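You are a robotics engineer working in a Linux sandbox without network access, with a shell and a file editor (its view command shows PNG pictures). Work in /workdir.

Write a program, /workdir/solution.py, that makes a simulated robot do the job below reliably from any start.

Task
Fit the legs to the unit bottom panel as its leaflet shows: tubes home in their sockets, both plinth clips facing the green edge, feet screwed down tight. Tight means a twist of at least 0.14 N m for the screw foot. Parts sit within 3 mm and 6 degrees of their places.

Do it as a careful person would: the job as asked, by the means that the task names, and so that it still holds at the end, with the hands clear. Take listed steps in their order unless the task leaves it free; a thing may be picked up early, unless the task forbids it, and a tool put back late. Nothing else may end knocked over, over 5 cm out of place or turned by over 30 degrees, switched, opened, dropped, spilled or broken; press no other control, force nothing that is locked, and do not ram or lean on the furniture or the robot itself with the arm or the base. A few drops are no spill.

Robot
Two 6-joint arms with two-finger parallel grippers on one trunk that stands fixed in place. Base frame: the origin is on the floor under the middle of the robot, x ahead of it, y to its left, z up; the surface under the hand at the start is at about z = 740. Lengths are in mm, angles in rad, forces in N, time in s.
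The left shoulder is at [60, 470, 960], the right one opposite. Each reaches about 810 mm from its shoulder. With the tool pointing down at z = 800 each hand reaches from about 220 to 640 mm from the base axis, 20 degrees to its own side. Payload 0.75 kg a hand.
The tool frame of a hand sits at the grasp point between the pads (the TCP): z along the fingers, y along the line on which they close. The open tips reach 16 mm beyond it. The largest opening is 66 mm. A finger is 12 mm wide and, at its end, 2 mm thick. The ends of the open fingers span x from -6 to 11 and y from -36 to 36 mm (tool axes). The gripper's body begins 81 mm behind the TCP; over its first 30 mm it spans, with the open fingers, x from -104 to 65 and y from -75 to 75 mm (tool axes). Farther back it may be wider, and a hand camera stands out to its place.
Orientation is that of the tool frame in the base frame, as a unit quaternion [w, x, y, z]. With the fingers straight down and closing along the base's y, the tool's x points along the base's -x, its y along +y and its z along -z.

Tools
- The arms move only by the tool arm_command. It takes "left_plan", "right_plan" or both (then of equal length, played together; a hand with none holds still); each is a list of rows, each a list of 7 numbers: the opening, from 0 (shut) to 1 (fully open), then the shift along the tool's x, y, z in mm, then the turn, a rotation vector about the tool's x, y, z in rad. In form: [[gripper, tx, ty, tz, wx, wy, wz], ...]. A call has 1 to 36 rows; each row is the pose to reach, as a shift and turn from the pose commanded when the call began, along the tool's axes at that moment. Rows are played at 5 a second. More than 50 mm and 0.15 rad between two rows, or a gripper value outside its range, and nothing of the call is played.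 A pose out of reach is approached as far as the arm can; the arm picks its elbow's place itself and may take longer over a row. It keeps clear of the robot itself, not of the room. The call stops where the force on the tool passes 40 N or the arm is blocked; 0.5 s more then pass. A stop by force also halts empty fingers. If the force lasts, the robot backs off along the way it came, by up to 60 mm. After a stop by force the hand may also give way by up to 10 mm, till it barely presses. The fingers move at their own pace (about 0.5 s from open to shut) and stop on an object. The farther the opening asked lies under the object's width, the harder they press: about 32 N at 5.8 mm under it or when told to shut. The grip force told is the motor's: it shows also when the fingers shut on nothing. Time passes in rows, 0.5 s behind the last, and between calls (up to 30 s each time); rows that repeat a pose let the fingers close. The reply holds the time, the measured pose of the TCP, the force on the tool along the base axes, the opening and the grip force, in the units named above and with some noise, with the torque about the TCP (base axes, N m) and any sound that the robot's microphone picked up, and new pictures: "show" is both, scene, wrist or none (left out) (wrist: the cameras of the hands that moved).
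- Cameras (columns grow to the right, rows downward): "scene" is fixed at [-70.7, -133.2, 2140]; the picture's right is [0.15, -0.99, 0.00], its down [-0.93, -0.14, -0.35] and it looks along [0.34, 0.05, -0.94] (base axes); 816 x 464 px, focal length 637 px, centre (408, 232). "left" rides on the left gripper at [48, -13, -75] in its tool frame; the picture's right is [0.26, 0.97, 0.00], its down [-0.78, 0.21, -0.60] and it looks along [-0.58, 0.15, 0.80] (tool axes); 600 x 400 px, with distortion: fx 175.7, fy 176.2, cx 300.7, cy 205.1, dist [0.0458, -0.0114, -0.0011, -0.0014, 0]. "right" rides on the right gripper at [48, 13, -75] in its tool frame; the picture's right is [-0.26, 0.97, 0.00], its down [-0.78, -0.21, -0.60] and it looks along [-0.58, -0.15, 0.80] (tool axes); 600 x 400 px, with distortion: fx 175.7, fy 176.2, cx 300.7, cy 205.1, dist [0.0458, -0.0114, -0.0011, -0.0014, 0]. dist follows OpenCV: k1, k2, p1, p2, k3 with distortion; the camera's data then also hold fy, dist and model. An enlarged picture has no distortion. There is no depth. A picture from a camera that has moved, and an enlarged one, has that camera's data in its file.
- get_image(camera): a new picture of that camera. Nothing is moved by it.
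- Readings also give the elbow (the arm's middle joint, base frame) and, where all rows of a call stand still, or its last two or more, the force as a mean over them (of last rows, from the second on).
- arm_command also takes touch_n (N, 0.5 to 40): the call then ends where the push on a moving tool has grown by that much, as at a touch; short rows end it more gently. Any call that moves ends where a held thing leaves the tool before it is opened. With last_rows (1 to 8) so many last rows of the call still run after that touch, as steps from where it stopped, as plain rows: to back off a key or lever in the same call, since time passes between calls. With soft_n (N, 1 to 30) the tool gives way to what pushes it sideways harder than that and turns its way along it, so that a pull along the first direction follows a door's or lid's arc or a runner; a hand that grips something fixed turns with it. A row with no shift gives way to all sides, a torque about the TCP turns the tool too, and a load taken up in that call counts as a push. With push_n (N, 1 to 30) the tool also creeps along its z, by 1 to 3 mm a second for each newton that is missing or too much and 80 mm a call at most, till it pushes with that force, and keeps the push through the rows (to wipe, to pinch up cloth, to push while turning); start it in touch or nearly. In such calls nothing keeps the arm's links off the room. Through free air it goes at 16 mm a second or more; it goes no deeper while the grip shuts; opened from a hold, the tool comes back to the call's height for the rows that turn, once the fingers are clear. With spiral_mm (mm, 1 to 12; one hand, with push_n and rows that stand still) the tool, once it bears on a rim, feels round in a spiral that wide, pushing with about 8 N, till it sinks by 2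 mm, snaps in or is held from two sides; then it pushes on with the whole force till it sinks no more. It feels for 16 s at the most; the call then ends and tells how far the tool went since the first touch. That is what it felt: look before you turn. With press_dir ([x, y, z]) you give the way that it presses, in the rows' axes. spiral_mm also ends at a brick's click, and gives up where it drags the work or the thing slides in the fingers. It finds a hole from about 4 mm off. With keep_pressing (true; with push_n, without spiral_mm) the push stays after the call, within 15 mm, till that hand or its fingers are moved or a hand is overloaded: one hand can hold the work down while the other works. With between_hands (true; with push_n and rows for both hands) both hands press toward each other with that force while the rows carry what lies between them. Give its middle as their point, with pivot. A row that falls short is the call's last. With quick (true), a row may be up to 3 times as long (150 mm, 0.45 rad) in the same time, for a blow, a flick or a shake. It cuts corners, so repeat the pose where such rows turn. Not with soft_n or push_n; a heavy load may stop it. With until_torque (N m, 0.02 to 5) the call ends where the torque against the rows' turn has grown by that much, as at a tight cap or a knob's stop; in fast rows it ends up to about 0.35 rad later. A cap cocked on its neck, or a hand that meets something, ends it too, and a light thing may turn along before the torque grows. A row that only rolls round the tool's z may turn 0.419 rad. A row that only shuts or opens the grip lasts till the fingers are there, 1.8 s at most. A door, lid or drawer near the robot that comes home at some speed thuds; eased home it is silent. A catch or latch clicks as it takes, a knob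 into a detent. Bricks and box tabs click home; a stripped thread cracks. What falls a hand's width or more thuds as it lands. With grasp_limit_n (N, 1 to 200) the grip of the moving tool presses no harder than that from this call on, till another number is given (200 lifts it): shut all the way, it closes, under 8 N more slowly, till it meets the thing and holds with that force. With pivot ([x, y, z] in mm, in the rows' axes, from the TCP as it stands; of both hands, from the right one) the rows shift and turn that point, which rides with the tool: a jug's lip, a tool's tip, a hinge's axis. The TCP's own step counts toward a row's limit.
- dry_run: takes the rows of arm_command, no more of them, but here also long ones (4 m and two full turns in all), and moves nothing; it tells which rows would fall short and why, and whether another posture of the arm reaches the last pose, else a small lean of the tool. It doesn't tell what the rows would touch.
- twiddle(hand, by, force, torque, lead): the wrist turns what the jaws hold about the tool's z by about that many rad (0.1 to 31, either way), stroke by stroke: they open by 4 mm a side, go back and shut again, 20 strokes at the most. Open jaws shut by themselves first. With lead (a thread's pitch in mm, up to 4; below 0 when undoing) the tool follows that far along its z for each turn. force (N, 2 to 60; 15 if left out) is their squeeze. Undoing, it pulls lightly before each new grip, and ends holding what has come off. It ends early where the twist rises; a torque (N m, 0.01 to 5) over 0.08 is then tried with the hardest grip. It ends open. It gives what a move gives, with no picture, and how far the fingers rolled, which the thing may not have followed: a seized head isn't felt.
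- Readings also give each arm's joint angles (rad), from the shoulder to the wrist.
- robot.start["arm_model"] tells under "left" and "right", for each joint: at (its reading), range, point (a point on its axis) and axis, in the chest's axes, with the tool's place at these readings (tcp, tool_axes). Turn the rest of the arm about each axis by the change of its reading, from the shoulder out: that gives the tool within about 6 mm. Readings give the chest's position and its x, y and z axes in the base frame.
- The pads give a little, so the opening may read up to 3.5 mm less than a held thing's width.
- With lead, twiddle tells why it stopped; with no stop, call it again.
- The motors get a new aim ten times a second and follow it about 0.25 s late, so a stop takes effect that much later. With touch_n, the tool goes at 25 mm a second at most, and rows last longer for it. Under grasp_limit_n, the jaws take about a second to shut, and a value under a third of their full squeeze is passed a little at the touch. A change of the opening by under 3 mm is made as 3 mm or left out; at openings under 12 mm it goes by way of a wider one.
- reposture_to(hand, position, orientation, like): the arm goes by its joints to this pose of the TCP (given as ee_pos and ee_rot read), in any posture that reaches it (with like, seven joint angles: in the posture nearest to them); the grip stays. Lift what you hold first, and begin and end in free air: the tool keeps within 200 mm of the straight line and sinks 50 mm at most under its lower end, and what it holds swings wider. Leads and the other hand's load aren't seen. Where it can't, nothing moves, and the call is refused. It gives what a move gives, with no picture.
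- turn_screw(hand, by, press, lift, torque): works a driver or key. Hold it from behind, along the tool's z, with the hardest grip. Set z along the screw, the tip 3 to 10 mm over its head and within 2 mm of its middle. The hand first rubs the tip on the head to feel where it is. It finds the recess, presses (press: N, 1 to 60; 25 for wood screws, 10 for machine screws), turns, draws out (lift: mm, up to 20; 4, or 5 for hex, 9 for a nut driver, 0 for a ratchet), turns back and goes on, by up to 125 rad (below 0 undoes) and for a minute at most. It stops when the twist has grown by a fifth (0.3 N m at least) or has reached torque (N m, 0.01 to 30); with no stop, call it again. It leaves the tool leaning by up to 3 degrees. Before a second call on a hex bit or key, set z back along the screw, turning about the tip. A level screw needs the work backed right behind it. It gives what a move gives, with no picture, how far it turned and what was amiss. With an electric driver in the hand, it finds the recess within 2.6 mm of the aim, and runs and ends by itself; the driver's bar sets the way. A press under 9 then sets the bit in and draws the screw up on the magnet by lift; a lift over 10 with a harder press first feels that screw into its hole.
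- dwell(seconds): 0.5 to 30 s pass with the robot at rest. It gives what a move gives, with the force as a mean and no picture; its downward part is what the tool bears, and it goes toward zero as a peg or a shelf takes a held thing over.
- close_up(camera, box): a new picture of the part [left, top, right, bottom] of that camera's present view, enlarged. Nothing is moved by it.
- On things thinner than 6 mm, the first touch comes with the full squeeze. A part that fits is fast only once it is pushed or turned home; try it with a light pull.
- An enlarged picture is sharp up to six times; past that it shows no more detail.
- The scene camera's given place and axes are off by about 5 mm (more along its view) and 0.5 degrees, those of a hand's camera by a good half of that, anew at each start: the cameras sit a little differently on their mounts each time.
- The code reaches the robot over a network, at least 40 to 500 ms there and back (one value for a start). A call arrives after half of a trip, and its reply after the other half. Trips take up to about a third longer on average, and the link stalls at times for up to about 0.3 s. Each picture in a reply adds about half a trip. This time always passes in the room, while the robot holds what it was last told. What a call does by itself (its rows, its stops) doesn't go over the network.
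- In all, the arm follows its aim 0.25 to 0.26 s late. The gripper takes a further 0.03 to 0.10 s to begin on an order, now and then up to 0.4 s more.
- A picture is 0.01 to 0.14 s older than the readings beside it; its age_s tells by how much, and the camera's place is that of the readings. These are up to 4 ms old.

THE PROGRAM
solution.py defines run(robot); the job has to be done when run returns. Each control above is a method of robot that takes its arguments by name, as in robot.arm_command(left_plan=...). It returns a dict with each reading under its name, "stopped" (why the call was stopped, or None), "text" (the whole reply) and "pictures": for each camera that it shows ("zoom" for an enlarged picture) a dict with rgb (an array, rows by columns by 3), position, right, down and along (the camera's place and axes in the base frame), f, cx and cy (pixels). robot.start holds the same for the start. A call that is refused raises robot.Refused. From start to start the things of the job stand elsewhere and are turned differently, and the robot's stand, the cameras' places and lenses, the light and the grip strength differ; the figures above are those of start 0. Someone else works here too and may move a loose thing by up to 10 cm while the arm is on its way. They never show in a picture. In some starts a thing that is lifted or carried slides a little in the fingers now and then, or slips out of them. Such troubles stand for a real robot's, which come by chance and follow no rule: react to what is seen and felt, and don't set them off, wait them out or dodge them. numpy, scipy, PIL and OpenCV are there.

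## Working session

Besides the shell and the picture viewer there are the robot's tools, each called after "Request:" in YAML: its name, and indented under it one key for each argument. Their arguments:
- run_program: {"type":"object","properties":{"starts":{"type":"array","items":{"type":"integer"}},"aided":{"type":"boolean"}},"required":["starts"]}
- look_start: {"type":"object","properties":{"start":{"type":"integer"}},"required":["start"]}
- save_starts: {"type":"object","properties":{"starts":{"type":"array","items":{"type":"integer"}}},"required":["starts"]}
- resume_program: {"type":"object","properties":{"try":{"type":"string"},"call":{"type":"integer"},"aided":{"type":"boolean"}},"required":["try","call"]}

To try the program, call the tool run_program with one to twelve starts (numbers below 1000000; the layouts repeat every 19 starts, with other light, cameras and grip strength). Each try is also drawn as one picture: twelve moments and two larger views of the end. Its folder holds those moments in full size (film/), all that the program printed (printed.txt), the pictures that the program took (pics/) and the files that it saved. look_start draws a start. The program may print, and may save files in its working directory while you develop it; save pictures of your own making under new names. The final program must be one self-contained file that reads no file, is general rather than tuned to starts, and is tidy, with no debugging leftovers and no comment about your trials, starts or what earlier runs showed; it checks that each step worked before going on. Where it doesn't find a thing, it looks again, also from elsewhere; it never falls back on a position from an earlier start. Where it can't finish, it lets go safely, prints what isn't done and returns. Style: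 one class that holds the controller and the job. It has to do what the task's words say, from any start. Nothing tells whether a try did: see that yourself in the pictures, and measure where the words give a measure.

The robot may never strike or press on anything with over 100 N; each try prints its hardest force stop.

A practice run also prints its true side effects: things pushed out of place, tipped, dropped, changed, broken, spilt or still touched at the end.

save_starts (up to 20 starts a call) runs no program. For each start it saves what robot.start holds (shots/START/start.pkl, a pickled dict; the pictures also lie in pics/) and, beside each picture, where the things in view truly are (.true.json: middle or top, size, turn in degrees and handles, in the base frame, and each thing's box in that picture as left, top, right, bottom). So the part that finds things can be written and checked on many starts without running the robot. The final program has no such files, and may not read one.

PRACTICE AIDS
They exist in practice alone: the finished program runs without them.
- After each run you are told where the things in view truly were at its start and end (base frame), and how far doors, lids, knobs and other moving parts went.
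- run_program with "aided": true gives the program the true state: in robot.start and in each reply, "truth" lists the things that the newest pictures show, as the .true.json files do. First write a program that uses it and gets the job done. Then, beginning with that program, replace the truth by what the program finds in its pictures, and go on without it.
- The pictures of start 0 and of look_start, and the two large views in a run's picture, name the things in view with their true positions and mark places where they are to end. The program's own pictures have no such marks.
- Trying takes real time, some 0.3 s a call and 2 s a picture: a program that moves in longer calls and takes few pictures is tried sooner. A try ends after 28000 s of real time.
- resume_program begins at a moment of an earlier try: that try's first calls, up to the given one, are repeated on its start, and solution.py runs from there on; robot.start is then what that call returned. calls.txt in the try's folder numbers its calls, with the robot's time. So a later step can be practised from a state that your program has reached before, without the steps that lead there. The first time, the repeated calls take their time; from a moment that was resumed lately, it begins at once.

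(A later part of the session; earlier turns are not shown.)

```bash
cd /workdir; cat src/60_route.py src/65_find.py
```

```text
    # ------------------------------------------------------------ planning

    def where(self, part):
        """A part's pose. That of a part on a socket is kept relative to the panel."""
        return part.T if part.socket is None else self.panel @ part.T

    def loose(self, kind):
        return [part for part in self.parts if part.kind is kind and not part.done]

    def obstacles(self, without=None):
        blocks = bulk(SURROUNDINGS) + ([] if self.panel is None else bulk(PANEL, self.panel))
        if self.board is not None:
            blocks += bulk(BOARD, self.board) + bulk(LEAFLET, self.leaflet)
        return blocks + [b for part in self.parts if part is not without for b in bulk(part.kind.hull, self.where(part))]

    def hold_costs(self, kind, places, blocks, rise=30.0):
        """Costs by place, arm, grasp and spin about the part's axis."""
        poses = np.array(places)[:, None, None] @ kind.spins @ kind.grasps[:, None]
        costs = np.stack([pose_costs(arm, poses, kind.openings[:, None], blocks, rise) for arm in self.arms], 1)
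        return costs + [[h.risk] for h in kind.holds]

    def socket_costs(self, kind, socket):
        """Costs by arm and grasp of fitting a part. A hexagon may need any of 60 degrees of spin."""
        seat = self.panel @ shift(*SOCKETS[socket], kind.seat)
        costs = self.hold_costs(kind, [seat], self.obstacles(), kind.stroke + 20)[0]
        if kind is TUBES:
            costs = np.max([np.roll(costs, k, 2) for k in range(5)], 0)
            costs += [[np.exp(3 - h.lean / (7 * DEG)) if h.lean > 0 and h.T[2, 3] > 60 else np.inf] for h in kind.holds]
        return costs.min(2)

    def spare_places(self, kind, rests):
        """Free places on the panel and the board where a part can be put down in between."""
        spots = [self.panel @ shift(x, y) for x in (-90, -45, 0, 45, 90) for y in (-35, 0, 35)]
        spots += [self.board @ shift(x, k * y) for x in (-110, -40, 30, 100) for y in (210, 290, 370) for k in (-1, 1)]
        blocks, places = self.obstacles(), []
        for spot in spots:
            higher = [b for b in blocks if b.T[2, 3] + b.half[2] > spot[2, 3] + 3]
            for rest in (rest.T for rest in rests):
                round_about = len(kind.spins) > 1 and abs(rest[2, 2]) > 0.99
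                turned = np.array([spot @ upright([0, 0, 0], k * 20 * DEG) @ rest for k in range(1 if round_about else 18)])
                places += list(turned[room_left([patch_of(kind.corners, 12.0)], turned, higher).min(1) > 0])
        return places

    def urgencies(self, loose, at_hand):
        """A part on its way goes first; then a fallen one, while the panel has room, or one that hems it in."""
        places = [self.where(part) for part in loose]
        urgency = np.array([2 if part.moves else int(T[2, 2] < 0.9) for part, T in zip(loose, places)]) * at_hand
        for k in np.flatnonzero(~at_hand):
            urgency[[gap(places[k][:3, 3], T[:3, 3]) < 130 for T in places] & at_hand & (urgency == 0)] = 1
        return urgency

    def plan_move(self, kind, socket):
        """The first move on the cheapest way of any loose part to a socket. Where no hand can do it in one
        go, the part is put down and taken anew."""
        loose = self.loose(kind)
        if not loose:
            return None
        taking = np.array([self.hold_costs(kind, [self.where(part)], self.obstacles(part))[0].min(2) + part.failures
                           for part in loose])
        options, places = self.socket_costs(kind, socket)[None], [None]
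        urgency = self.urgencies(loose, taking.min((1, 2)) < MOVE_COST)
        for rests in ([], kind.rests[:1], kind.rests[1:2], kind.rests[2:]):
            spare = self.spare_places(kind, rests)
            if spare:
                options, places = np.vstack([options, self.hold_costs(kind, spare, self.obstacles()).min(3)]), places + spare
            onward = np.r_[0, np.full(len(places) - 1, np.inf)]
            for _ in range(3):
                best = (options + onward[:, None, None]).min(0)
                onward[1:] = (options[1:] + best).min((1, 2)) + MOVE_COST
            total = taking[:, None] + options + onward[:, None, None]
            if total[urgency == urgency.max()].min() < (1.2 if not rests else 4) * MOVE_COST:
                break
        if not np.isfinite(total.min()):
            return None
        which = (total.min((1, 2, 3)) - 10 * MOVE_COST * urgency).argmin()
        stop, arm, grasp = np.unravel_index(total[which].argmin(), total.shape[1:])
        return Record(part=loose[which], arm=self.arms[arm], hold=kind.holds[grasp], index=(arm, grasp),
                      cost=total[which].min(), socket=None if stop else socket, T=places[stop])

    def part_on(self, socket, kind):
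        return next((part for part in self.parts if part.socket == socket and part.kind is kind), None)

    # ------------------------------------------------------------ finding the parts

    def part_shapes(self, without=None):
        """The shapes and poses of the parts, held ones too, apart from one."""
        return ([(part.kind.outline, self.where(part)) for part in self.parts if part is not without]
                + [(arm.held.part.kind.outline, self.tool(arm) @ self.in_hand(arm)) for arm in self.arms
                   if arm.held and arm.held.part is not without])

    def scenery(self, without=None):
        return [(BOARD, self.board), (PANEL, self.panel), (SURROUNDINGS[:1], np.eye(4))] + self.part_shapes(without)

    def floor_heights(self, spots, with_racks):
        """The height of what a part would stand on at each spot. An upright one goes into a rack's holes."""
        heights = np.full(len(spots), TABLE_Z)
        for block in bulk(BOARD[:3 if with_racks else 1], self.board) + bulk(PANEL[:1], self.panel):
            over = distances(block, np.c_[spots[:, :2], np.full(len(spots), block.T[2, 3])]) < 12
            heights[over] = np.maximum(heights[over], block.T[2, 3] + block.half[2])
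        return heights

    def likely_spots(self, views, images, kind, area):
        """Spots in an area (a frame and its half sizes), best first, where something unknown stands out."""
        spots = area[0] @ grid_about(np.eye(4), (*area[1], 0), (8, 8, 1))
        spots[:, 2, 3] = self.floor_heights(spots[:, :3, 3], False)
        total, weight = 0.0, 0.5
        for view, image in zip(views, images):
            values, seen = values_at(view, image.spots, image.free, spots, np.outer(kind.probes, UP))
            seen = seen * nearness(view, spots[:, None, :3, 3])
            total, weight = total + np.sqrt(values) * seen, weight + seen
        score, chosen = (total / weight).max(1), []
        for k in np.argsort(-score)[:np.count_nonzero(score > 0.15)]:
            if all(gap(spots[k, :3, 3], at) > 36 for at in chosen):
                chosen.append(spots[k, :3, 3])
        return chosen

    def taken(self, points):
        """Which of these points lie in or at a known part."""
        blocks = [b for part in self.parts for b in bulk(part.kind.hull, self.where(part))] + bulk(PANEL[1:], self.panel)
        return np.min([distances(b, points) for b in blocks], 0) < 12

    def identify(self, views, images, kind, at, rest):
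        """The best match near a spot of a part that rests in a given way."""
        def merit(k):
            probes = values_at(views[k], images[k].free, images[k].free, shift(*at)[None], kind.corners)[1]
            return probes.mean() * nearness(views[k], at)
        chosen = [k for k in sorted(range(len(views)), key=merit)[::-1][:4] if merit(k) > 0.15]
        if not chosen:
            return Record(score=0.0)
        views, images = [views[k] for k in chosen], [images[k] for k in chosen]
        spots = grid_about(shift(*at), (32, 32, 0), (4, 4, 1))[:, :3, 3]
        spots[:, 2] = self.floor_heights(spots, rest.T[2, 2] < 0.99)
        scores, poses = sweep(views, images, kind.outline, spots, [upright([0, 0, 0], a) @ rest.T for a in rest.yaws])
        scores[self.taken(poses[:, :3, :3] @ kind.middle + poses[:, :3, 3])] = 0
        T = poses[scores.argmax()]
        found = fit(views, kind.outline, T, level_doubt(kind, T, 4.0, 0.15), self.scenery(), (4, 2))
        refuted = sum(gap(T[:3, 3], P[:3, 3]) < 30 and abs(T[2, 2] - P[2, 2]) < 0.2 for P in self.phantoms)
        return Record(score=(scores.max() + found.share) / 2 - rest.rarity - 0.1 * refuted, kind=kind, T=found.T)

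    def accept(self, matches, least):
        """Takes the best matches for the parts that are missing. Gives the fair ones that are left."""
        def wanted(match):
            return self.missing(match.kind) and not self.taken(moved(match.T, match.kind.middle))
        matches = sorted((match for match in matches if match.score > FAIR_MATCH), key=lambda match: -match.score)
        for match in matches:
            if match.score > least and wanted(match):
                self.add_part(match.kind, match.T)
                self.trace(match)
        return list(filter(wanted, matches))

    def find_parts(self, views, area):
        """Finds missing parts in an area, upright ones first. Gives the matches that are left in doubt."""
        doubtful = []
        for kind in filter(self.missing, KINDS):
            known = [(PANEL[1:], self.panel), (LEAFLET, self.leaflet)] + self.part_shapes()
            images, matches = [search_images(self.placed(view), known, kind.cue) for view in views], []
            spots = self.likely_spots(views, images, kind, area)[:8 + 3 * self.missing(kind)]
            for rest in kind.rests:
                if self.missing(kind):
                    matches += [self.identify(views, images, kind, at, rest) for at in spots if not self.taken(at + 15 * UP)]
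                    matches = self.accept(matches, CERTAIN_MATCH)
            doubtful += self.accept(matches, SURE_MATCH)
        return self.accept(doubtful, SURE_MATCH)

    def add_part(self, kind, T, socket=None):
        self.parts.append(Record(kind=kind, T=T, socket=socket, done=False, tight=False, inspected=False,
                                 moves=0, grasps=0, fittings=0, failures=np.zeros((2, len(kind.holds)))))
        return self.parts[-1]

    def missing(self, kind):
        return kind.count - sum(part.kind is kind for part in self.parts + [a.held.part for a in self.arms if a.held])

    def refit(self, part, views, mm=4.0, height=1.5):
        """Measures a known part anew, and gives the fit."""
        kind, T = part.kind, self.where(part)
        found = locate(views, kind.outline, T, level_doubt(kind, T, mm, 0.1, height), self.scenery(part))
        if found.presence > PRESENT:
            part.T = found.T if part.socket is None else inverse(self.panel) @ found.T
        return found

    def in_plain_sight(self, view, part):
        points, eye = moved(self.where(part), part.kind.corners), view.T[:3, 3]
        distance = np.linalg.norm(points - eye, axis=1)
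        clear = cast(self.part_shapes(part) + [(PANEL[1:], self.panel)] + view.screens, eye, unit(points - eye))[0] > distance
        return distance.mean() < 340 and (clear & in_picture(view, project(view, points), 10)).mean() > 0.8

    def review(self, view, but=None):
        """Measures the loose parts that are in plain sight, and forgets those that are not there."""
        loose = [part for part in self.parts if part.socket is None and part is not but]
        gone = [part for part in loose if self.in_plain_sight(view, part) and self.refit(part, [view]).presence < ABSENT]
        for part in gone:
            self.forget(part)

    def forget(self, part, refuted=False):
        """Gives a part up for lost. Where it was refuted, the same match counts for less from then on."""
        self.lost.append(moved(self.where(part), part.kind.middle))
        self.phantoms += [self.where(part)] * refuted
        self.parts = [other for other in self.parts if other is not part]

    def look(self, arm, poses):
        """Views from some tool poses, or from as near to them as the arm reaches."""
        self.make_way_for(arm)
        views = []
        for T in poses:
            self.travel(arm, self.raised(arm, T, 0))
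            views.append(self.picture(arm))
            self.sight_panel(views[-1:])
        return views

    def look_about(self, arm, outlooks):
        return self.look(arm, [pose(attitude(arm.side * heading * DEG, lean * DEG), self.panel[:3, 3] + [x, arm.side * y, z])
                               for x, y, z, heading, lean in outlooks])

    def look_at(self, spot):
        """Views of a spot from two sides, as far as a hand gets there."""
        poses = np.array([hold((*spot[:2], PANEL_Z), heading, lean, 170, 0).T @ shift(-25)
                          for heading in range(0, 360, 30) for lean in (0, 25, 45)])
        costs = np.array([pose_costs(arm, poses, FULL_OPENING, self.obstacles(), 0, 0) for arm in self.arms])
        if not np.isfinite(costs.min()):
            return []
        k, first = np.unravel_index(costs.argmin(), costs.shape)
        eyes = (poses @ self.arms[k].mount)[:, :3, 3]
        second = (costs[k] - np.linalg.norm(eyes - eyes[first], axis=1).clip(0, 130) / 20).argmin()
        return self.look(self.arms[k], poses[[first, second]])

    def find_panel(self, views, looks):
        """Guesses the panel's place from some views, and measures it from the outlooks of arms.
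        Gives the new views. Of its two ends, the one nearer to the former green edge is taken for that."""
        for attempt in range(3):
            guess = max((guess_panel(self.placed(view)) for view in views), key=lambda guess: guess[1])[0]
            if self.panel is not None and guess[:3, 0] @ self.panel[:3, 0] < 0:
                guess = guess @ upright([0, 0, 0], np.pi)
            self.panel = guess
            self.doubt_panel(20.0, 0.1)
            views = [view for arm, outlooks in looks for view in self.look_about(arm, outlooks)]
            if sum(view.sighted for view in views) > len(views) / 2:
                return [self.placed(view) for view in views]
        raise Trouble("the panel was not found")

    def survey(self):
        """Finds the panel, the board, the leaflet and the parts, and with that learns both arms' errors."""
        views = [self.view_of(self.robot.start["pictures"][arm.name], arm) for arm in self.arms]
        views.append(self.view_of(self.robot.start["pictures"]["scene"]))
        for arm in self.arms:
            self.take_posture(arm, self.home(arm))
        views = self.find_panel(views + [self.picture()], [(arm, OUTLOOKS) for arm in self.arms[::-1]])
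        if sum(green_edge_lead(view, self.panel) for view in views) < 0:
            signs = np.ones(len(self.state))
            signs[self.PANEL] = -1, -1, 1
            self.panel, self.doubt = self.panel @ upright([0, 0, 0], np.pi), self.doubt * np.outer(signs, signs)
        board = find_board(views, self.panel[:3, 3])
        self.board, self.leaflet = board, find_leaflet(views, board)
        self.lost = [match.T[:3, 3] for match in self.find_parts(views, (self.board @ shift(70), (240, 480)))[:2]]

    def search(self):
        """Looks for the missing parts: where they were lost, then all about. A doubtful match gets a closer look."""
        spots, self.lost = self.lost[::-1], []
        arms = sorted(self.arms, key=lambda arm: gap(arm.shoulder, spots[0]) if spots else 0)
        rounds = [(arm, outlooks) for outlooks in (OUTLOOKS, MORE_OUTLOOKS) for arm in arms]
        views, looked, doubtful = [], [], []
        while any(self.missing(kind) for kind in KINDS):
            spot = next((at for at in spots + self.lost + [match.T[:3, 3] for match in doubtful]
                         if all(gap(at, other) > 50 for other in looked)), None)
            if spot is not None and len(looked) < 7 - len(rounds):
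                looked.append(spot)
                new = self.look_at(spot)
            elif rounds:
                new = self.look_about(*rounds.pop(0))
            else:
                self.accept(doubtful, FAIR_MATCH)
                break
            for view in new:
                self.review(view)
            views += new
            if new:
                doubtful = self.find_parts(views, (shift(470), (290, 620)))
        self.lost = []
```

```bash
cd /workdir; cat src/70_handle.py src/75_screw.py
```

```text
    # ------------------------------------------------------------ taking and placing

    def see(self, arm, points):
        """A picture from a hand's camera with a close-up of some points, with the panel sighted if it shows."""
        views = [self.picture(arm)]
        views += filter(None, [self.close_up(views[0], points)])
        self.sight_panel(views)
        return views

    def surround(self, kind, T):
        return moved(T, kind.middle + 1.25 * (kind.corners - kind.middle))

    def look_from(self, arm, grasp, points):
        T = grasp @ shift(z=-LOOK_DISTANCE)
        self.travel(arm, self.raised(arm, T, max(0.0, SAFE_HEIGHT - T[2, 3])))
        return self.see(arm, points)

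    def inspect(self, arm, part, grasp, mm=4.0, height=1.5):
        """Looks at a part from behind a grasp, and measures it and its neighbours."""
        views = self.look_from(arm, grasp, self.surround(part.kind, self.where(part)))
        if views[0].amiss and part.socket is not None:
            raise Trouble("the panel is not where it was")
        if all(self.refit(part, views, k * mm, k * height).presence < (ABSENT if part.done else PRESENT) for k in (1, 2.5)):
            self.forget(part, not part.inspected)
            raise Trouble(f"a {part.kind.name} is not where it was")
        part.inspected = True
        self.review(views[0], part)
        return views

    def tell_ends(self, tube, views):
        """Finds which end of a lying tube is the hexagonal one. Tells whether it is the one that was thought."""
        ends = [tube.T, tube.T @ pose(rot([np.pi, 0, 0]), [0, 0, TUBE_LENGTH])]
        shares = [self.fit_hexagon(views, T, self.scenery(tube)).share for T in ends]
        self.trace3(shares)
        tube.T = ends[int(shares[1] > shares[0] + 0.02)]
        return tube.T is ends[0]

    def best_spin(self, arm, poses, opening, blocks, rise, squeeze=5.0):
        costs = pose_costs(arm, poses, opening, blocks, rise, squeeze)
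        if not np.isfinite(costs.min()):
            raise Trouble("no room for the hand")
        return (costs + [0.3 * apart(self.tool(arm), T)[1] for T in poses]).argmin()

    def grasp_of(self, arm, part, hold):
        poses = self.where(part) @ part.kind.spins @ hold.T
        return poses[self.best_spin(arm, poses, hold.width + LEAST_PLAY, self.obstacles(part), 30)]

    def best_opening(self, T, hold, without=None):
        """The opening that leaves the fingers the most room on both their sides."""
        openings = np.arange(min(FULL_OPENING, hold.width + 28), hold.width + LEAST_PLAY - 3, -3)
        room = room_left(HAND[:2], np.array([T] * len(openings)), self.obstacles(without), openings)
        return openings[(np.minimum(room, (openings[:, None] - hold.width) / 2 - 2).clip(None, 9).sum(1)).argmax()]

    def gripping(self, arm, hold):
        return max(hold.width - 4.5, 1.0) < arm.opening < hold.width + 1.5

    def grasp(self, arm, part, hold):
        """Goes to a part, looks at it and shuts the fingers on it."""
        self.make_way_for(arm)
        known = len(self.parts)
        views = self.inspect(arm, part, self.grasp_of(arm, part, hold))
        if len(self.parts) < known:
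            raise Trouble("something has been moved")
        if part.kind is TUBES and self.where(part)[2, 2] < 0.5 and not self.tell_ends(part, views):
            raise Trouble("a tube lies the other way round")
        T = self.grasp_of(arm, part, hold)
        self.set_opening(arm, self.best_opening(T, hold, part))
        self.travel(arm, T, 0.5)
        self.settle(arm, T, 1.8, tries=2)
        self.set_opening(arm, 0)
        if not self.gripping(arm, hold):
            self.let_go(arm, hold)
            raise Trouble(f"the fingers missed a {part.kind.name}")
        G = inverse(self.tool(arm)) @ self.where(part)
        G[1, 3] -= (inverse(self.tool(arm)) @ T)[1, 3]
        self.parts = [other for other in self.parts if other is not part]
        arm.held = Record(part=part, hold=hold, shape=part.kind.outline, from_camera=inverse(self.mount(arm)) @ G,
                          measured=False)

    def let_go(self, arm, hold):
        self.set_opening(arm, min(self.best_opening(self.tool(arm), hold), 6 * hold.width))
        arm.held = None

    def measure_hold(self, arm, views):
        """Finds how the held part sits in the fingers. What was measured before stands unless the picture
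        speaks clearly against it."""
        held, kind = arm.held, arm.held.part.kind
        if not self.gripping(arm, held.hold):
            raise Trouble(f"the {kind.name} has slipped")
        T, others = views[0].T @ held.from_camera, self.scenery(held.part)
        prior = carried_doubt(kind, inverse(self.in_hand(arm)), SLIDE)
        found = locate(views, held.shape, T, prior, others, 1.5)
        pads = views[0].T @ inverse(self.mount(arm)) @ shift(z=8)
        for pivot in (0, 25, -25, 50, -50, 75, -75):
            if found.share < (0.6 if pivot else 0.7):
                guess = pads @ pose(rot([0, pivot * DEG, 0])) @ inverse(pads) @ T
                other = locate(views, held.shape, guess, 9 * prior, others, 1.5)
                found = other if other.share > found.share + (0.12 if pivot else 0) else found
        if held.measured:
            same = fit(views, held.shape, T, prior / 200, others, (4, 3), 1.5)
            found = same if same.share > found.share - 0.08 else found
        self.trace4(arm, found, T)
        if found.presence < PRESENT:
            raise Trouble(f"the {kind.name} does not show in the fingers")
        held.from_camera, held.measured = inverse(views[0].T) @ found.T, True

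    def fit_hexagon(self, views, T, others):
        prior = np.array([1.5, 1.5, 1.5, 0.02, 0.02, 0.25])
        best = max((fit(views, TUBE, T @ upright([0, 0, 0], a * DEG), prior, others, (10, 5, 3), 1.5) for a in (0, 20, -20)),
                   key=lambda found: found.share)
        return fit(views, TUBE, T, prior, others, (5, 3), 1.5, best.T)

    def measure_hexagon(self, arm, views):
        """Finds how the hexagon of the held tube is turned."""
        found = self.fit_hexagon(views, views[0].T @ arm.held.from_camera, self.scenery(arm.held.part))
        arm.held.from_camera, arm.held.shape = inverse(views[0].T) @ found.T, TUBE

    def see_hold(self, arm, more=()):
        """Looks at the held part, and at some more points, and measures how it is held."""
        views = self.see(arm, [*self.surround(arm.held.part.kind, self.tool(arm) @ self.in_hand(arm)), *more])
        self.measure_hold(arm, views)
        return views

    def pick(self, move):
        arm, part = move.arm, move.part
        self.grasp(arm, part, move.hold)
        self.rise(arm, 35 + (0 if part.socket is None else part.kind.stroke))
        views = self.see_hold(arm)
        if part.kind is TUBES and move.socket is not None:
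            self.measure_hexagon(arm, views)

    def seat_of(self, kind, socket):
        """Where a part comes to sit on a socket. Clips and feet go by the top of the tube there."""
        at = SOCKETS[socket] if kind is TUBES else moved(self.part_on(socket, TUBES).T, [0, 0, TUBE_LENGTH])[:2]
        return self.panel @ shift(*at, kind.seat)

    def carry(self, arm, place, spins, height):
        """Carries the held part to so high over a place. Gives the spin about its axis that suits the arm best."""
        poses = place @ spins @ inverse(self.in_hand(arm))
        best = self.best_spin(arm, poses, arm.held.hold.width + LEAST_PLAY, self.obstacles(), height - 5)
        self.travel(arm, self.raised(arm, poses[best], height))
        return spins[best]

    def pose_to_put(self, arm, place):
        """The tool's pose with the held part at a place, if the hand can get there as the part is now held."""
        goal = place @ inverse(self.in_hand(arm))
        self.best_spin(arm, goal[None], arm.held.hold.width + LEAST_PLAY, self.obstacles(), 10, 8.0)
        return goal

    def release(self, arm, T, socket):
        """Lets the held part go, which is then at the pose T, and looks at it."""
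        part, hold = arm.held.part, arm.held.hold
        if not self.gripping(arm, hold):
            raise Trouble(f"the {part.kind.name} has slipped")
        grasp = T @ inverse(self.in_hand(arm))
        self.let_go(arm, hold)
        part.T, part.socket, part.moves = T if socket is None else inverse(self.panel) @ T, socket, part.moves + 1
        part.grasps, part.fittings, part.failures[:] = 0, part.fittings + (socket is not None), 0
        self.parts.append(part)
        self.inspect(arm, part, grasp, *((4.0, 1.5) if socket is None else (1.5, 4.0)))

    def put_down(self, arm, place):
        """Stands or lays the held part at a place."""
        place = place @ self.carry(arm, place, arm.held.part.kind.spins, 20)
        self.see_hold(arm, self.surround(arm.held.part.kind, place))
        goal = self.pose_to_put(arm, place)
        self.travel(arm, shift(z=7) @ goal, 0.3)
        self.line(arm, shift(z=-1) @ goal, 45, free=False)
        if apart(self.tool(arm), goal)[0] > 12:
            raise Trouble("the hand did not get down to the place")
        self.release(arm, place, None)

    def aim(self, arm, socket, spin):
        """Looks at the held part and at what it goes on. Gives the tool's pose with the part seated."""
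        kind, tube = arm.held.part.kind, self.part_on(socket, TUBES)
        views = self.see_hold(arm, self.surround(kind, shift(z=kind.stroke / 2) @ self.seat_of(kind, socket) @ spin))
        sure = views[0].sighted
        if kind is not TUBES and not views[0].amiss:
            found = self.refit(tube, views, 0.8 if sure else 2.0)
            if sure and found.seen > 60 and found.presence < ABSENT:
                self.forget(tube)
                raise Trouble("a tube is not in its socket")
            sure = sure or found.presence > PRESENT
        if not sure:
            raise Trouble("the panel is not where it was")
        if kind is TUBES:
            self.measure_hexagon(arm, views)
        return self.pose_to_put(arm, self.seat_of(kind, socket) @ spin)

    def lower(self, arm, goal, stroke):
        """Takes the held part straight down, in stages, from just over its entry. Gives how far it has gone in."""
        def depth():
            return stroke - ((self.tool(arm) - goal) @ self.in_hand(arm))[2, 3]
        for wanted in (5.0, 12.0, stroke + 1):
            free = self.line(arm, shift(z=depth() - wanted) @ self.tool(arm), 25 if wanted < 13 else 45, free=False)
            if not free or depth() < wanted / 2:
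                break
        return depth()

    def put_on(self, arm, socket):
        """Fits the held part on a socket. Where it catches on the rim, the next try aims a little to one side."""
        part, kind = arm.held.part, arm.held.part.kind
        spin = self.carry(arm, self.seat_of(kind, socket), kind.spins[::4] if kind is TUBES else kind.spins, kind.stroke + 20)
        for attempt in range(7):
            goal, end = self.aim(arm, socket, spin), self.in_hand(arm)[:3, 3]
            off = moved(self.tool(arm), end) - moved(goal, end)
            if np.hypot(*off[:2]) > 8 or off[2] < kind.stroke + 3 or apart(self.tool(arm), goal)[1] > 0.14:
                self.travel(arm, self.raised(arm, goal, kind.stroke + 20), 0.3)
                continue
            aside = 1.1 * (attempt > 1) * flat(2.4 * attempt)
            if not self.run_up(arm, shift(*(aside + (kind.stroke + 3) * UP)) @ goal, end):
                self.rise(arm, 15, 60)
                continue
            depth = self.lower(arm, goal, kind.stroke)
            self.doubt_panel(1.0, 0.005)
            if depth > 0.6 * kind.stroke:
                self.release(arm, goal @ self.in_hand(arm), socket)
                part.done = self.seated(part)
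                return
            self.rise(arm, depth + 15, 60)
        raise Trouble(f"the {kind.name} does not go on")

    def seated(self, part):
        """Whether a part on a socket is down on its seat, and a clip faces the green edge. A foot need only
        be in its tube."""
        facing = part.kind is not CLIPS or abs(bearing(part.T[:3, 0])) < (2.5 if part.fittings < 2 else 4.0) * DEG
        return facing and part.T[2, 3] < part.kind.seat + (9.0 if part.kind is FEET else 3.5)

    # ------------------------------------------------------------ screwing

    def turning_window(self, foot):
        """The arm and the grasps, clockwise round a foot, that make the quickest stroke. Where an upright hand
        does not reach, a leaning one swings round the foot."""
        blocks, options = self.obstacles(foot), []
        for lean in range(0, 60, 5):
            grasps = np.array([hold((0, 0, 37), -heading, lean, 5, 2 * FOOT_RADIUS).T for heading in range(0, 720, 5)])
            poses = self.panel @ shift(*foot.T[:2, 3], THREAD_END) @ grasps
            for arm in self.arms:
                good = pose_costs(arm, poses, FULL_OPENING, blocks, 25) < 18
                good[1:] &= np.abs(np.diff(angles_for(arm, poses)[0], axis=0)).max(1) < 0.3
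                for run in np.split(np.arange(len(good)), np.flatnonzero(~good)):
                    if len(run) > 5:
                        seconds = 3 / ((len(run) - 2) * 5 * DEG) + (3.0 + lean / 40 if lean else 1.0)
                        options.append((seconds, arm, grasps[run[1:]]))
        if not options:
            raise Trouble("no hand can turn the foot")
        return min(options, key=lambda option: option[0])[1:]

    def swing(self, arm, foot, grasp, angle, sink=0.0, stride=0.4, **options):
        """Turns the hand clockwise about a foot's axis, from a grasp on, by so much a row at most.
        Tells whether nothing stopped it."""
        if grasp[2, 2] < -0.999:
            return self.play(arm, [arm.sent @ upright([0, 0, 0], a) for a in spaced(0, angle, stride)[1:]], **options)
        axis = self.panel @ shift(*foot.T[:3, 3])
        leg = [self.motor_angles(arm, axis @ upright([0, 0, -sink * share], -angle * share) @ grasp)
               for share in np.linspace(0, 1, 13)]
        return self.follow(arm, self.paced(arm, np.array(leg), min(1.0, stride / 0.135)), **options)

    def screw(self, arm, foot, grasps, most):
        """Turns a foot on, stroke by stroke, by about that angle at most, and tells whether it came up tight.
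        A quick stroke that is stopped springs back and undoes a little, so slow ones with the hardest grip follow."""
        window, turned, slow_until = (len(grasps) - 1) * 5 * DEG, 0.0, 0.0
        self.set_opening(arm, FULL_OPENING)
        self.travel(arm, self.panel @ shift(*foot.T[:3, 3]) @ grasps[0], 0.5)
        while turned < max(most, slow_until):
            slow = turned < slow_until
            angle = min(window, SLOW_TURN) if slow else window
            sink = min(angle * PITCH / (2 * np.pi), foot.T[2, 3] - THREAD_END)
            self.settle(arm, self.panel @ shift(*foot.T[:3, 3]) @ grasps[0], 1.5, 1.5, tries=2)
            self.set_opening(arm, 0 if slow else TURNING_GRIP)
            if not self.gripping(arm, FEET.holds[0]):
                raise Trouble("the fingers missed the foot")
            before = bearing(self.tool(arm)[:3, 1])
            free = self.swing(arm, foot, grasps[0], angle, sink, 3 * DEG if slow else 0.4,
                              until_torque=TIGHT_TWIST if slow else RISING_TWIST)
            twisted = not free and "torque" in self.reply["stopped"]
            if not free:
                angle = (before - bearing(self.tool(arm)[:3, 1]) + 0.2) % (2 * np.pi) - 0.2
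                slow_until = turned + angle + SLOW_TURN
            turned += max(angle, 5 * DEG)
            self.trace2(arm, angle, free)
            foot.T[2, 3] = max(THREAD_END, foot.T[2, 3] - angle * PITCH / (2 * np.pi))
            self.set_opening(arm, FULL_OPENING)
            if slow and not free:
                return twisted
            if not self.swing(arm, foot, upright([0, 0, 0], -angle) @ grasps[0], -angle):
                raise Trouble("stopped between two strokes: " + self.reply["stopped"])
        return False

    def tighten(self, socket):
        """Screws a foot down. It counts as tight when the twist has stopped it and it is seen at the thread's end."""
        foot, times_tight = self.part_on(socket, FEET), 0
        arm, grasps = self.turning_window(foot)
        self.make_way_for(arm)
        for attempt in range(5):
            self.inspect(arm, foot, self.panel @ shift(*foot.T[:3, 3]) @ grasps[len(grasps) // 2 * (attempt == 0)])
            left = foot.T[2, 3] - THREAD_END
            if times_tight and left < 0.5 + 1.5 * times_tight:
                foot.tight = True
                return
            tight = self.screw(arm, foot, grasps, (max(left, 0) / PITCH + 0.9) * 2 * np.pi)
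            times_tight = times_tight + 1 if tight else 0
            self.doubt_panel(3.0, 0.02)
        raise Trouble("the foot does not come up tight")
```

```bash
cd /workdir; cat src/80_job.py work/devtail.py; cat src/35_search.py
```

```text
    # ------------------------------------------------------------ after a mishap

    def set_aside(self, arm):
        """Puts the held part down at the free place that is easiest to reach as it is held."""
        kind, hold = arm.held.part.kind, arm.held.hold
        places = np.array(self.spare_places(kind, kind.rests[:2]))
        poses = places[:, None] @ kind.spins @ inverse(self.in_hand(arm))
        costs = pose_costs(arm, poses, hold.width + LEAST_PLAY, self.obstacles(), 20, 5.0).min(1)
        self.put_down(arm, places[(costs + 6 * (places[:, 2, 3] < PANEL_Z - 1) + 12 * (places[:, 2, 2] < 0.9)).argmin()])

    def lay_down(self, arm):
        """Lowers what is held, unseen, till it touches a free place, and lets it go."""
        kind, hold, now = arm.held.part.kind, arm.held.hold, self.tool(arm)
        places = self.spare_places(kind, kind.rests[1:2]) or [self.panel]
        place = min(places, key=lambda T: gap(T[:3, 3], now[:3, 3]) + 10 * abs(T[2, 3] - PANEL_Z - 15))
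        corners = moved(now @ self.in_hand(arm), kind.corners)
        floor = moved(place, kind.corners)[:, 2].min()
        T = shift(*(moved(place, kind.middle) - corners.mean(0))[:2], floor - corners[:, 2].min()) @ now
        self.travel(arm, self.raised(arm, T, 40), 0.5)
        self.line(arm, T, 25, free=False, touch_n=10)
        self.lost.append(T[:3, 3])
        self.let_go(arm, hold)

    def draw_back(self, arm):
        """Lifts a hand clear of all parts. An empty one first opens, in case it is shut on something fixed."""
        if arm.held and not self.gripping(arm, arm.held.hold):
            self.lost.append(self.tool(arm)[:3, 3])
            arm.held = None
        if not arm.held and arm.grip < 0.99:
            self.set_opening(arm, min(FULL_OPENING, arm.opening + 12))
        lowest = moved(self.tool(arm), np.vstack([patch.points for patch in self.skin_of(arm)]))[:, 2].min()
        if lowest < PANEL_Z + 145:
            self.rise(arm, PANEL_Z + 150 - lowest, 60)

    def check_panel(self, arm):
        """Makes sure where the panel is, and finds it anew if it has been moved."""
        self.doubt_panel(4.0, 0.03)
        views = self.look_about(arm, OUTLOOKS[-1:])
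        if not views[0].sighted:
            views = self.find_panel(views + [self.picture()], [(arm, OUTLOOKS[::3])])
        self.review(views[-1])

    def recover(self):
        """Gets both hands empty and clear, and the panel's place sure again."""
        for arm in self.arms:
            self.draw_back(arm)
        arm = min(self.arms, key=lambda arm: gap(self.tool(arm)[:3, 3], self.panel[:3, 3]) - 1000 * bool(arm.held))
        self.check_panel(arm)
        if arm.held:
            arm.held.part.failures += 0.5
            self.set_aside(arm) if arm.held.part.failures.min() < 1.4 else self.lay_down(arm)

    def persist(self, action):
        """Does a step, and after a mishap puts things in order and does it again."""
        reason = None
        for attempt in range(ATTEMPTS):
            try:
                if reason and self.board is not None:
                    self.recover()
                return action()
            except (Trouble, self.robot.Refused) as trouble:
                self.trace5(trouble)
                reason = str(trouble)
        raise Trouble(reason)

    def give_up(self):
        """Puts down what is held and takes the hands away, as far as that can be done."""
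        for arm in self.arms:
            for action in (self.draw_back, self.lay_down, self.draw_back):
                with suppress(Trouble, self.robot.Refused):
                    if arm.held or action == self.draw_back:
                        action(arm)
        with suppress(Trouble, self.robot.Refused):
            self.make_way_for(None)

    # ------------------------------------------------------------ the job

    def fitted(self, kind, socket):
        part = self.part_on(socket, kind)
        return part is not None and part.done

    def steps_left(self):
        """The leaflet's steps that are not done. Within each, sockets far from where its parts lie go first."""
        def remoteness(socket, arm):
            return 0.0 if self.panel is None else gap(moved(self.panel, [*SOCKETS[socket], 0]), arm.shoulder)
        return [(kind, socket) for kind, arm in ((TUBES, self.arms[0]), (CLIPS, self.arms[0]), (FEET, self.arms[1]))
                for socket in sorted(range(kind.count), key=lambda socket: -remoteness(socket, arm))
                if not self.fitted(kind, socket) or (kind is FEET and not self.part_on(socket, kind).tight)]

    def look_on(self, kind, socket):
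        """Looks whether a missing part sits on a socket, as one does that slips out of the fingers there."""
        costs = self.socket_costs(kind, socket)
        arm, grasp = np.unravel_index(costs.argmin(), costs.shape)
        arm, seat = self.arms[arm], self.seat_of(kind, socket) @ shift(z=-5 * (kind is FEET))
        self.make_way_for(arm)
        T = self.grasp_of(arm, Record(kind=kind, T=seat, socket=None), kind.holds[grasp])
        views = self.look_from(arm, T, self.surround(kind, seat))
        if views[0].amiss:
            raise Trouble("the panel is not where it was")
        part = self.add_part(kind, inverse(self.panel) @ seat, socket)
        if self.refit(part, views, 1.5, 5.0).presence > PRESENT + 0.06:
            part.done = self.seated(part)
        else:
            self.parts.pop()

    def bring(self, kind, socket):
        """Gets a part of a kind onto a socket. A grasp that has failed is less likely to be chosen again."""
        for attempt in range(6):
            if self.missing(kind) and self.part_on(socket, kind) is None:
                self.look_on(kind, socket)
            if self.fitted(kind, socket):
                return
            self.search()
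            move = self.plan_move(kind, socket)
            if move is None or move.part.grasps > 2:
                for part in [move.part] if move else self.loose(kind):
                    self.forget(part, move is not None)
                raise Trouble(f"no {kind.name} can be taken")
            move.part.grasps += 1
            move.part.failures[move.index] += 4
            self.pick(move)
            if move.socket is None:
                self.put_down(move.arm, move.T)
            else:
                self.put_on(move.arm, socket)
        raise Trouble(f"no {kind.name} gets to its socket")

    def next_step(self):
        for kind, socket in self.steps_left()[:1]:
            self.bring(kind, socket)
            if kind is FEET:
                self.tighten(socket)

    def do_job(self):
        try:
            if self.board is None:
                self.persist(self.survey)
            for _ in range(2 * len(self.steps_left())):
                self.persist(self.next_step)
            self.persist(lambda: self.make_way_for(None))
        except Trouble as trouble:
            print("Stopping:", trouble)
            self.give_up()
        for kind, socket in self.steps_left():
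            print(f"Not done: the {kind.name} at socket {socket + 1}")


import pickle, time, traceback, os, io
np.set_printoptions(precision=1,suppress=True,linewidth=200)
_LOG=open('log.txt','w')
_D=[0]
def log(*a):
    print(' '*_D[0]+' '.join(str(x) for x in a),file=_LOG); _LOG.flush()
class _P(pickle.Pickler):
    def persistent_id(s,o):
        for n,k in (('TUBES',TUBES),('CLIPS',CLIPS),('FEET',FEET)):
            if o is k: return n
class _U(pickle.Unpickler):
    def persistent_load(s,n): return globals()[n]
def _dumps(o):
    b=io.BytesIO(); _P(b).dump(o); return b.getvalue()
def _state(J): return {k:v for k,v in J.__dict__.items() if k!='robot' and k!='reply' and not callable(v)}
class Rec:
    def __init__(s, robot):
        s.r = robot; s.start = robot.start; s.Refused = robot.Refused; s.file=open('log.pkl','wb'); pickle.dump(('start', {}, robot.start, None, 0),s.file); s.job=None; s.truth=robot.start.get('truth'); s.n=0; s.t=0; s.np=0
    def __getattr__(s, n):
        f = getattr(s.r, n)
        def g(**k):
            snap=s.job and n in ('get_image','close_up') and _dumps(_state(s.job))
            s.n+=1
            r = f(**k); pickle.dump((n, k, r, snap, s.n),s.file); s.t=r.get('time_s',s.t); s.np+=bool(snap)
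            if r.get('truth') and n!='close_up': s.truth=r['truth']
            if r.get('stopped'): log('#%d STOPPED'%s.n,r['stopped'][:230])
            for key in r:
                if 'sound' in key or 'heard' in key: log('#%d'%s.n,key,r[key])
            return r
        return g
    def save(s):
        s.file.close()
    def mark(s,name=None,**extra):
        open('mark_%s.pkl'%(name or s.n),'wb').write(_dumps((s.n,_state(s.job),extra))); log('MARK',s.n,'t=%d'%s.t)
    def restore(s,path):
        s.n,d,extra=_U(open(path,'rb')).load(); J=LegFitter.__new__(LegFitter); J.__dict__.update(d); J.robot=s; J.reply=s.start; s.job=J; return J,extra
def true_panel(things):
    t=[t for t in things if t['name']=='unit bottom panel'][0]
    return upright([*t['centre'][:2],PANEL_Z],(t['yaw']+90)*DEG)
_NAMES=dict(tube='leg tube',clip='plinth clip',foot='screw foot')
def _truth(J,kind,T):
    """believed minus true middle (panel-relative), and the truth"""
    th=J.robot.truth
    if not th: return ''
    try: J._tp=true_panel(th)[:3,3]
    except IndexError: pass
    c=moved(T,kind.middle)-(J.panel[:3,3]-getattr(J,'_tp',J.panel[:3,3]))
    ts=[t for t in th if t['name']==_NAMES[kind.name]]
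    if not ts: return 'no truth'
    t=min(ts,key=lambda t:np.linalg.norm(t['centre']-c)); s='err%s tilt %d/%s'%(c-t['centre'],np.arccos(min(1,T[2,2]))/DEG,t['tilt'])
    if T[2,2]>.9 and kind is not FEET: s+=' yawerr %.1f'%(wrap(bearing(T[:3,0])/DEG-t['yaw']-90,60 if kind is TUBES else 360))
    return s
def _wrap(name,before=None,after=None,indent=False):
    f=getattr(LegFitter,name,None)
    if f is None: return
    def g(J,*a,**k):
        c=before(J,*a,**k) if before else None
        _D[0]+=indent
        try: r=f(J,*a,**k)
        finally: _D[0]-=indent
        if after: after(J,r,c,*a,**k)
        return r
    setattr(LegFitter,name,g)
_last=[None]
_locate=locate
def locate(*a,**k):
    r=_locate(*a,**k); _last[0]=r; r.d=twist_of(inverse(a[2])@r.T)*[1,1,1,57,57,57]; return r
def _f(): r=_last[0]; return '%.2f %.2f/%d %s'%(r.share,r.presence,r.seen,r.d)
def _miss(J,arm,T,pt=(0,0,0)): return np.r_[moved(J.tool(arm),pt)-moved(T,pt),apart(J.tool(arm),T)[1]/DEG]
LegFitter.trace=lambda J,m: log('found',m.kind.name,'%.2f'%m.score,moved(m.T,m.kind.middle),'up %.1f'%m.T[2,2],_truth(J,m.kind,m.T))
_wrap('look_at',lambda J,s:log('look_at #%d'%J.robot.n,s))
LegFitter.trace2=lambda J,a,angle,free: log('#%d stroke %d'%(J.robot.n,angle/DEG),free,'F',a.force,'M',a.torque*100,'t',J.robot.t)
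_wrap('turning_window',None,lambda J,r,c,f:log('window',r[0].name,'lean %d'%(np.arccos(-r[1][0][2,2]-1e-12)/DEG),5*len(r[1])))
_wrap('bring',lambda J,kind,s:log('BRING',kind.name,s),indent=True)
_wrap('plan_move',lambda J,*a:J.robot.mark(),lambda J,m,c,*a:log('plan',m and (m.arm.name,'lean %d w %d'%(m.hold.lean/DEG,m.hold.width),'cost %.1f'%m.cost,moved(J.where(m.part),m.part.kind.middle),'->',m.socket,None if m.T is None else moved(m.T,m.part.kind.middle))))
def _thread(J,s):
    th=J.robot.truth
    if not th: return None
    at=moved(J.panel,[*SOCKETS[s],0]); g=lambda n:[t for t in th if t['name']==n and gap(t['centre'],at)<16]
    return g('screw foot')[0]['yaw']-g('leg tube')[0]['yaw'] if g('screw foot') and g('leg tube') else None
_TH={}
def _t0(J,s): J.robot.mark(); log('TIGHTEN',s); _TH.setdefault(s,_thread(J,s))
_wrap('tighten',_t0,lambda J,r,c,s:log('thread',None if _TH[s] is None or _thread(J,s) is None else wrap(_thread(J,s)-_TH[s],360),'left %.1f'%(J.part_on(s,FEET).T[2,3]-THREAD_END)),indent=True)
_wrap('search',lambda J:any(J.missing(k) for k in KINDS) and log('SEARCH',[J.missing(k) for k in KINDS]),indent=True)
_wrap('recover',lambda J:log('RECOVER'),indent=True)
LegFitter.trace3=lambda J,s: log('ends',np.round(s,2).tolist())
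LegFitter.trace4=lambda J,a,f,T: log('hold %.2f/%d'%(f.share,f.seen),twist_of(inverse(T)@f.T)*[1,1,1,57,57,57],_truth(J,a.held.part.kind,f.T))
_T=[0,11]
def _t5(J,t):
    log('TROUBLE #%d'%J.robot.n,str(t)[:150]); _T[0]+=1
    if _T[0]>_T[1]: raise RuntimeError('too many troubles')
LegFitter.trace5=_t5
_wrap('look_on',lambda J,k,s:log('LOOK_ON',k.name,s),indent=True)
_wrap('put_on',lambda J,*a:log('put_on #%d'%J.robot.n),indent=True)
_wrap('put_down',lambda J,*a:log('put_down #%d'%J.robot.n),indent=True)
_wrap('seated',None,lambda J,r,c,p:log('seated',p.kind.name,r,p.T[:3,3]-[*SOCKETS[p.socket],p.kind.seat],'yaw %.1f'%(bearing(p.T[:3,0])/DEG)))
_wrap('run_up',lambda J,*a:J.robot.n,lambda J,r,c,a,T,pt:log('run_up',J.robot.n-c,_miss(J,a,T,pt)))
_wrap('sight_panel',None,lambda J,r,c,v:log('#%d panel'%J.robot.n,v[0].sighted,_f()))
_wrap('refit',None,lambda J,r,c,p,v,*a:log('refit' if len(v)>1 else ' other',p.kind.name,_f(),_truth(J,p.kind,J.where(p))))
_wrap('measure_hexagon',None,lambda J,r,c,a,v:log('hex',_truth(J,TUBES,J.tool(a)@J.in_hand(a))))
_wrap('settle',lambda J,a,T,*x,**k:(J.robot.n,_miss(J,a,T,k.get('point',(0,0,0)))),lambda J,r,c,a,T,*x,**k:log('settle',c[1],'->',J.robot.n-c[0],_miss(J,a,T,k.get('point',(0,0,0)))))
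_wrap('lower',None,lambda J,r,c,a,T,s:log('#%d lower'%J.robot.n,r>.6*s,a.held.part.kind.name,_miss(J,a,T,J.in_hand(a)[:3,3]),'F',a.force))
_wrap('set_opening',lambda J,a,o:J.robot.n,lambda J,r,c,a,o:J.robot.n>c and log('opening',o,a.opening,J.reply[a.name+'_finger_force']))
def run(robot):
    rb=Rec(robot); t0=time.process_time()
    try: experiment(rb)
    except Exception: log(traceback.format_exc()); print(traceback.format_exc()[-200:])
    finally:
        rb.save(); log('END calls',rb.n,'pics',rb.np,'t',rb.t,'cpu %d'%(time.process_time()-t0))
        if rb.job: rb.mark('end')
def experiment(rb):
    J=LegFitter(rb); rb.job=J; J.do_job()


def pixel_owners(view, things, stride=4):
    """For a coarse grid of pixels, the number of the thing that is seen there: -1 for none, -2 for a finger."""
    u, v = np.meshgrid(*(np.arange(0, n, stride) + stride / 2 for n in view.size))
    lens = np.array([[view.f[0], 0, view.centre[0]], [0, view.f[1], view.centre[1]], [0, 0, 1]])
    xy = cv2.undistortPoints(np.c_[u.ravel(), v.ravel()][:, None], lens, view.dist)[:, 0]
    rays = unit(np.c_[xy, np.ones(len(xy))]) @ view.T[:3, :3].T
    owner = cast(things + view.screens, view.T[:3, 3], rays)[2]
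    return np.where(owner >= len(things), -2, owner).reshape(u.shape)


def full_size(view, coarse):
    return cv2.resize(coarse.astype(np.float32), tuple(int(n) for n in view.size))


def values_at(view, image, free, poses, points):
    """An image's values at points of a thing in many poses, and whether each of them is in plain sight."""
    world = points @ poses[:, :3, :3].transpose(0, 2, 1) + poses[:, None, :3, 3]
    pixels = project(view, world)
    both = np.dstack([image, free]).astype(np.float32)
    values = np.concatenate([sample(both, pixels[k:k + 30000]) for k in range(0, len(poses), 30000)])
    return values[..., 0], (values[..., 1] > 0.9) & in_picture(view, pixels)


def grid_about(T, spans, strides):
    """Poses round T, shifted in x and y and turned about z."""
    x, y, yaw = (a.ravel() for a in np.meshgrid(*(np.arange(-(n // d), n // d + 1) * d for n, d in zip(spans, strides))))
    poses = np.tile(np.eye(4), (len(x), 1, 1))
    poses[:, :3, :3] = Rotation.from_rotvec(np.outer(yaw * DEG, UP)).as_matrix()
    poses[:, 0, 3], poses[:, 1, 3] = x, y
    return T @ poses


def border_pairs(outline, z, width, spacing):
    """Pairs of points just inside and just outside a level outline."""
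    return np.array([[[*(a + (b - a) * s - k * width * n), z] for k in (1, -1)]
                     for a, b, n in zip(outline, np.roll(outline, -1, 0), sides(outline)[0])
                     for count in [max(1, round(np.linalg.norm(b - a) / spacing))]
                     for s in (np.arange(count) + 0.5) / count])


def best_match(views, images, poses, pairs):
    """The pose at which the images are most often higher at the first point of a pair than at the second,
    and the number of pairs that speak for it."""
    score = np.zeros(len(poses))
    for view, image in zip(views, images):
        free = full_size(view, pixel_owners(view, []) == -1)
        values, seen = values_at(view, image, free, poses, pairs.reshape(-1, 3))
        score += (np.tanh(values[:, ::2] - values[:, 1::2]) * seen[:, ::2] * seen[:, 1::2]).sum(1)
    return poses[score.argmax()], score.max()


def log_colours(view, blur):
    """Brightness, blueness and redness as logarithms, so that their steps do not depend on the exposure."""
    r, g, b = np.log(cv2.GaussianBlur(view.rgb, (0, 0), blur) + 0.04).transpose(2, 0, 1)
    return (r + g + b) / 3, b - (r + g) / 2, r - g


def guess_panel(view):
    """Where four dark sockets on a white sheet are likeliest, and how likely, from 0 to 1."""
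    pairs = np.vstack([border_pairs(rectangle(x - 29, x + 29, y - 29, y + 29), 6, 11, 60)[:, ::-1] for x, y in SOCKETS])
    image = [log_colours(view, 1.5)[0] / 1.2]
    T = best_match([view], image, grid_about(shift(450, 0, PANEL_Z), (220, 300, 90), (12, 12, 6)), pairs)[0]
    pairs = np.vstack([border_pairs(rectangle(x - 30, x + 30, y - 30, y + 30), 6, 6, 20)[:, ::-1] for x, y in SOCKETS])
    T, score = best_match([view], image, grid_about(T, (18, 18, 9), (3, 3, 1.5)), pairs)
    return T, score / len(pairs)


def green_edge_lead(view, panel):
    """How much greener the edge at the panel's -x is than the one at its +x, summed over what is in sight."""
    free, lead = full_size(view, pixel_owners(view, []) == -1), 0.0
    pairs = np.array([[[-100, y, 0], [-121, y, 0]] for y in range(-60, 61, 10)], float)
    for sign in (1, -1):
        values, seen = values_at(view, log_colours(view, 0.7)[2], free, panel[None], pairs.reshape(-1, 3) * [sign, 1, 1])
        lead += sign * ((values[0, ::2] - values[0, 1::2] - 0.08) * seen[0, ::2] * seen[0, 1::2]).sum()
    return lead


def find_board(views, near):
    """The reddish board on the green table, with its two racks."""
    colours = [log_colours(view, 1.0) for view in views]
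    reds, T = [c[2] / 0.12 for c in colours], shift(*near[:2], BOARD_Z)
    for spans, strides, width in (((120, 120, 20), (12, 12, 2), 12), ((12, 12, 2), (2, 2, 0.5), 4)):
        T = best_match(views, reds, grid_about(T, spans, strides), border_pairs(BOARD[0].outline, -4, width, 60))[0]
    racks = np.vstack([border_pairs(rack.outline, rack.z1, 5, 40) for rack in BOARD[1:]])
    return best_match(views, [c[0] / 0.3 for c in colours], np.array([T, T @ upright([0, 0, 0], np.pi)]), racks)[0]


def find_leaflet(views, board):
    """The white sheet that leans back behind the board."""
    images, T = [log_colours(view, 1.0)[0] / 0.4 for view in views], shift(board[0, 3] + 230, board[1, 3], TABLE_Z)
    for spans, strides, width in (((84, 240, 27), (12, 16, 3), 12), ((15, 15, 3), (3, 3, 0.75), 4)):
        pairs = border_pairs(rectangle(0, 302, -210, 210), 0, width, 50)
        T = best_match(views, images, grid_about(T, spans, strides), moved(pose(rot([0, LEAFLET_LEAN - 90 * DEG, 0])), pairs))[0]
    return T @ pose(rot([0, LEAFLET_LEAN, 0]))


def search_images(view, known, cue):
    """Brightness and warmth, each with the pixels that no known thing hides, and where small spots stand out
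    by a cue: the weights of brightness and blueness, and the greatest width in pixels."""
    free = cv2.erode(full_size(view, pixel_owners(view, known) == -1), np.ones((3, 3)))
    light, blue, _ = log_colours(view, 1.2)
    image = np.where(free > 0.9, cue[0] * light + cue[1] * blue, 9).astype(np.float32)
    spots = cv2.morphologyEx(image, cv2.MORPH_TOPHAT, np.ones((cue[2], cue[2]))).clip(0, 1) * (free > 0.9)
    return Record(tones=np.dstack([light, -1.6 * blue, free]), free=free, spots=cv2.GaussianBlur(spots, (0, 0), 6))


def support(view, tones, shape, poses):
    """For each of many like poses, how much of a shape's edges a picture bears out, and how much it shows."""
    T = poses[len(poses) // 2]
    edges = visible_edges(Record(**{**vars(view), "screens": []}), shape, T, (), 7.0, -150)
    if len(edges.points) < 5:
        return np.zeros((2, len(poses)))
    pixels = project(view, edges.points @ poses[:, :3, :3].transpose(0, 2, 1) + poses[:, None, :3, 3])
    normal = 2 * edge_frames(view, edges, T)[1]
    a, b = sample(tones, pixels + normal), sample(tones, pixels - normal)
    seen = (np.minimum(a[..., 2], b[..., 2]) > 0.9) & in_picture(view, pixels)
    trust = np.minimum(1, np.linalg.norm(edges.change, axis=1) / 0.25)
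    agreed = np.tanh(((a - b)[..., :2] * unit(edges.change)).sum(2) / 0.25)
    return np.array([agreed * seen, seen]) @ trust / trust.sum()


def nearness(view, points):
    """A weight for what a view tells about points, which falls with the size of its pixels there."""
    return np.minimum(1, 2.1 * view.f[0] / np.linalg.norm(points - view.T[:3, 3], axis=-1)) ** 3


def sweep(views, images, shape, spots, turns):
    """The best score and pose of a shape at each spot of a square grid, over some turns and all views."""
    side = round(len(spots) ** 0.5)
    best, poses = np.zeros(len(spots)), np.tile(np.eye(4), (len(spots), 1, 1))
    for turn in turns:
        tried = np.tile(turn, (len(spots), 1, 1))
        tried[:, :3, 3] += spots
        total, weight = 0.0, 0.5
        for view, image in zip(views, images):
            agreed, seen = nearness(view, spots.mean(0)) * support(view, image.tones, shape, tried)
            total = total + (agreed + cv2.dilate(agreed.reshape(side, side), np.ones((3, 3))).ravel()) / 2
            weight = weight + seen
        better = total / weight > best
        best[better], poses[better] = (total / weight)[better], tried[better]
    return best, poses


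def level_doubt(kind, T, mm, yaw, height=1.5):
    """The covariance, in its own frame, of a part that may be shifted and turned on what it lies on."""
    return carried_doubt(kind, inverse(T) @ shift(*moved(T, kind.middle)), [mm, mm, height, 0.02, 0.02, yaw])


def carried_doubt(kind, frame, deviations):
    """The covariance of a part's pose from deviations in another frame. A round part is not let spin."""
    A = adjoint(frame) * deviations
    A[5] *= len(kind.spins) == 1
    return A @ A.T + 1e-8 * np.eye(6)
```

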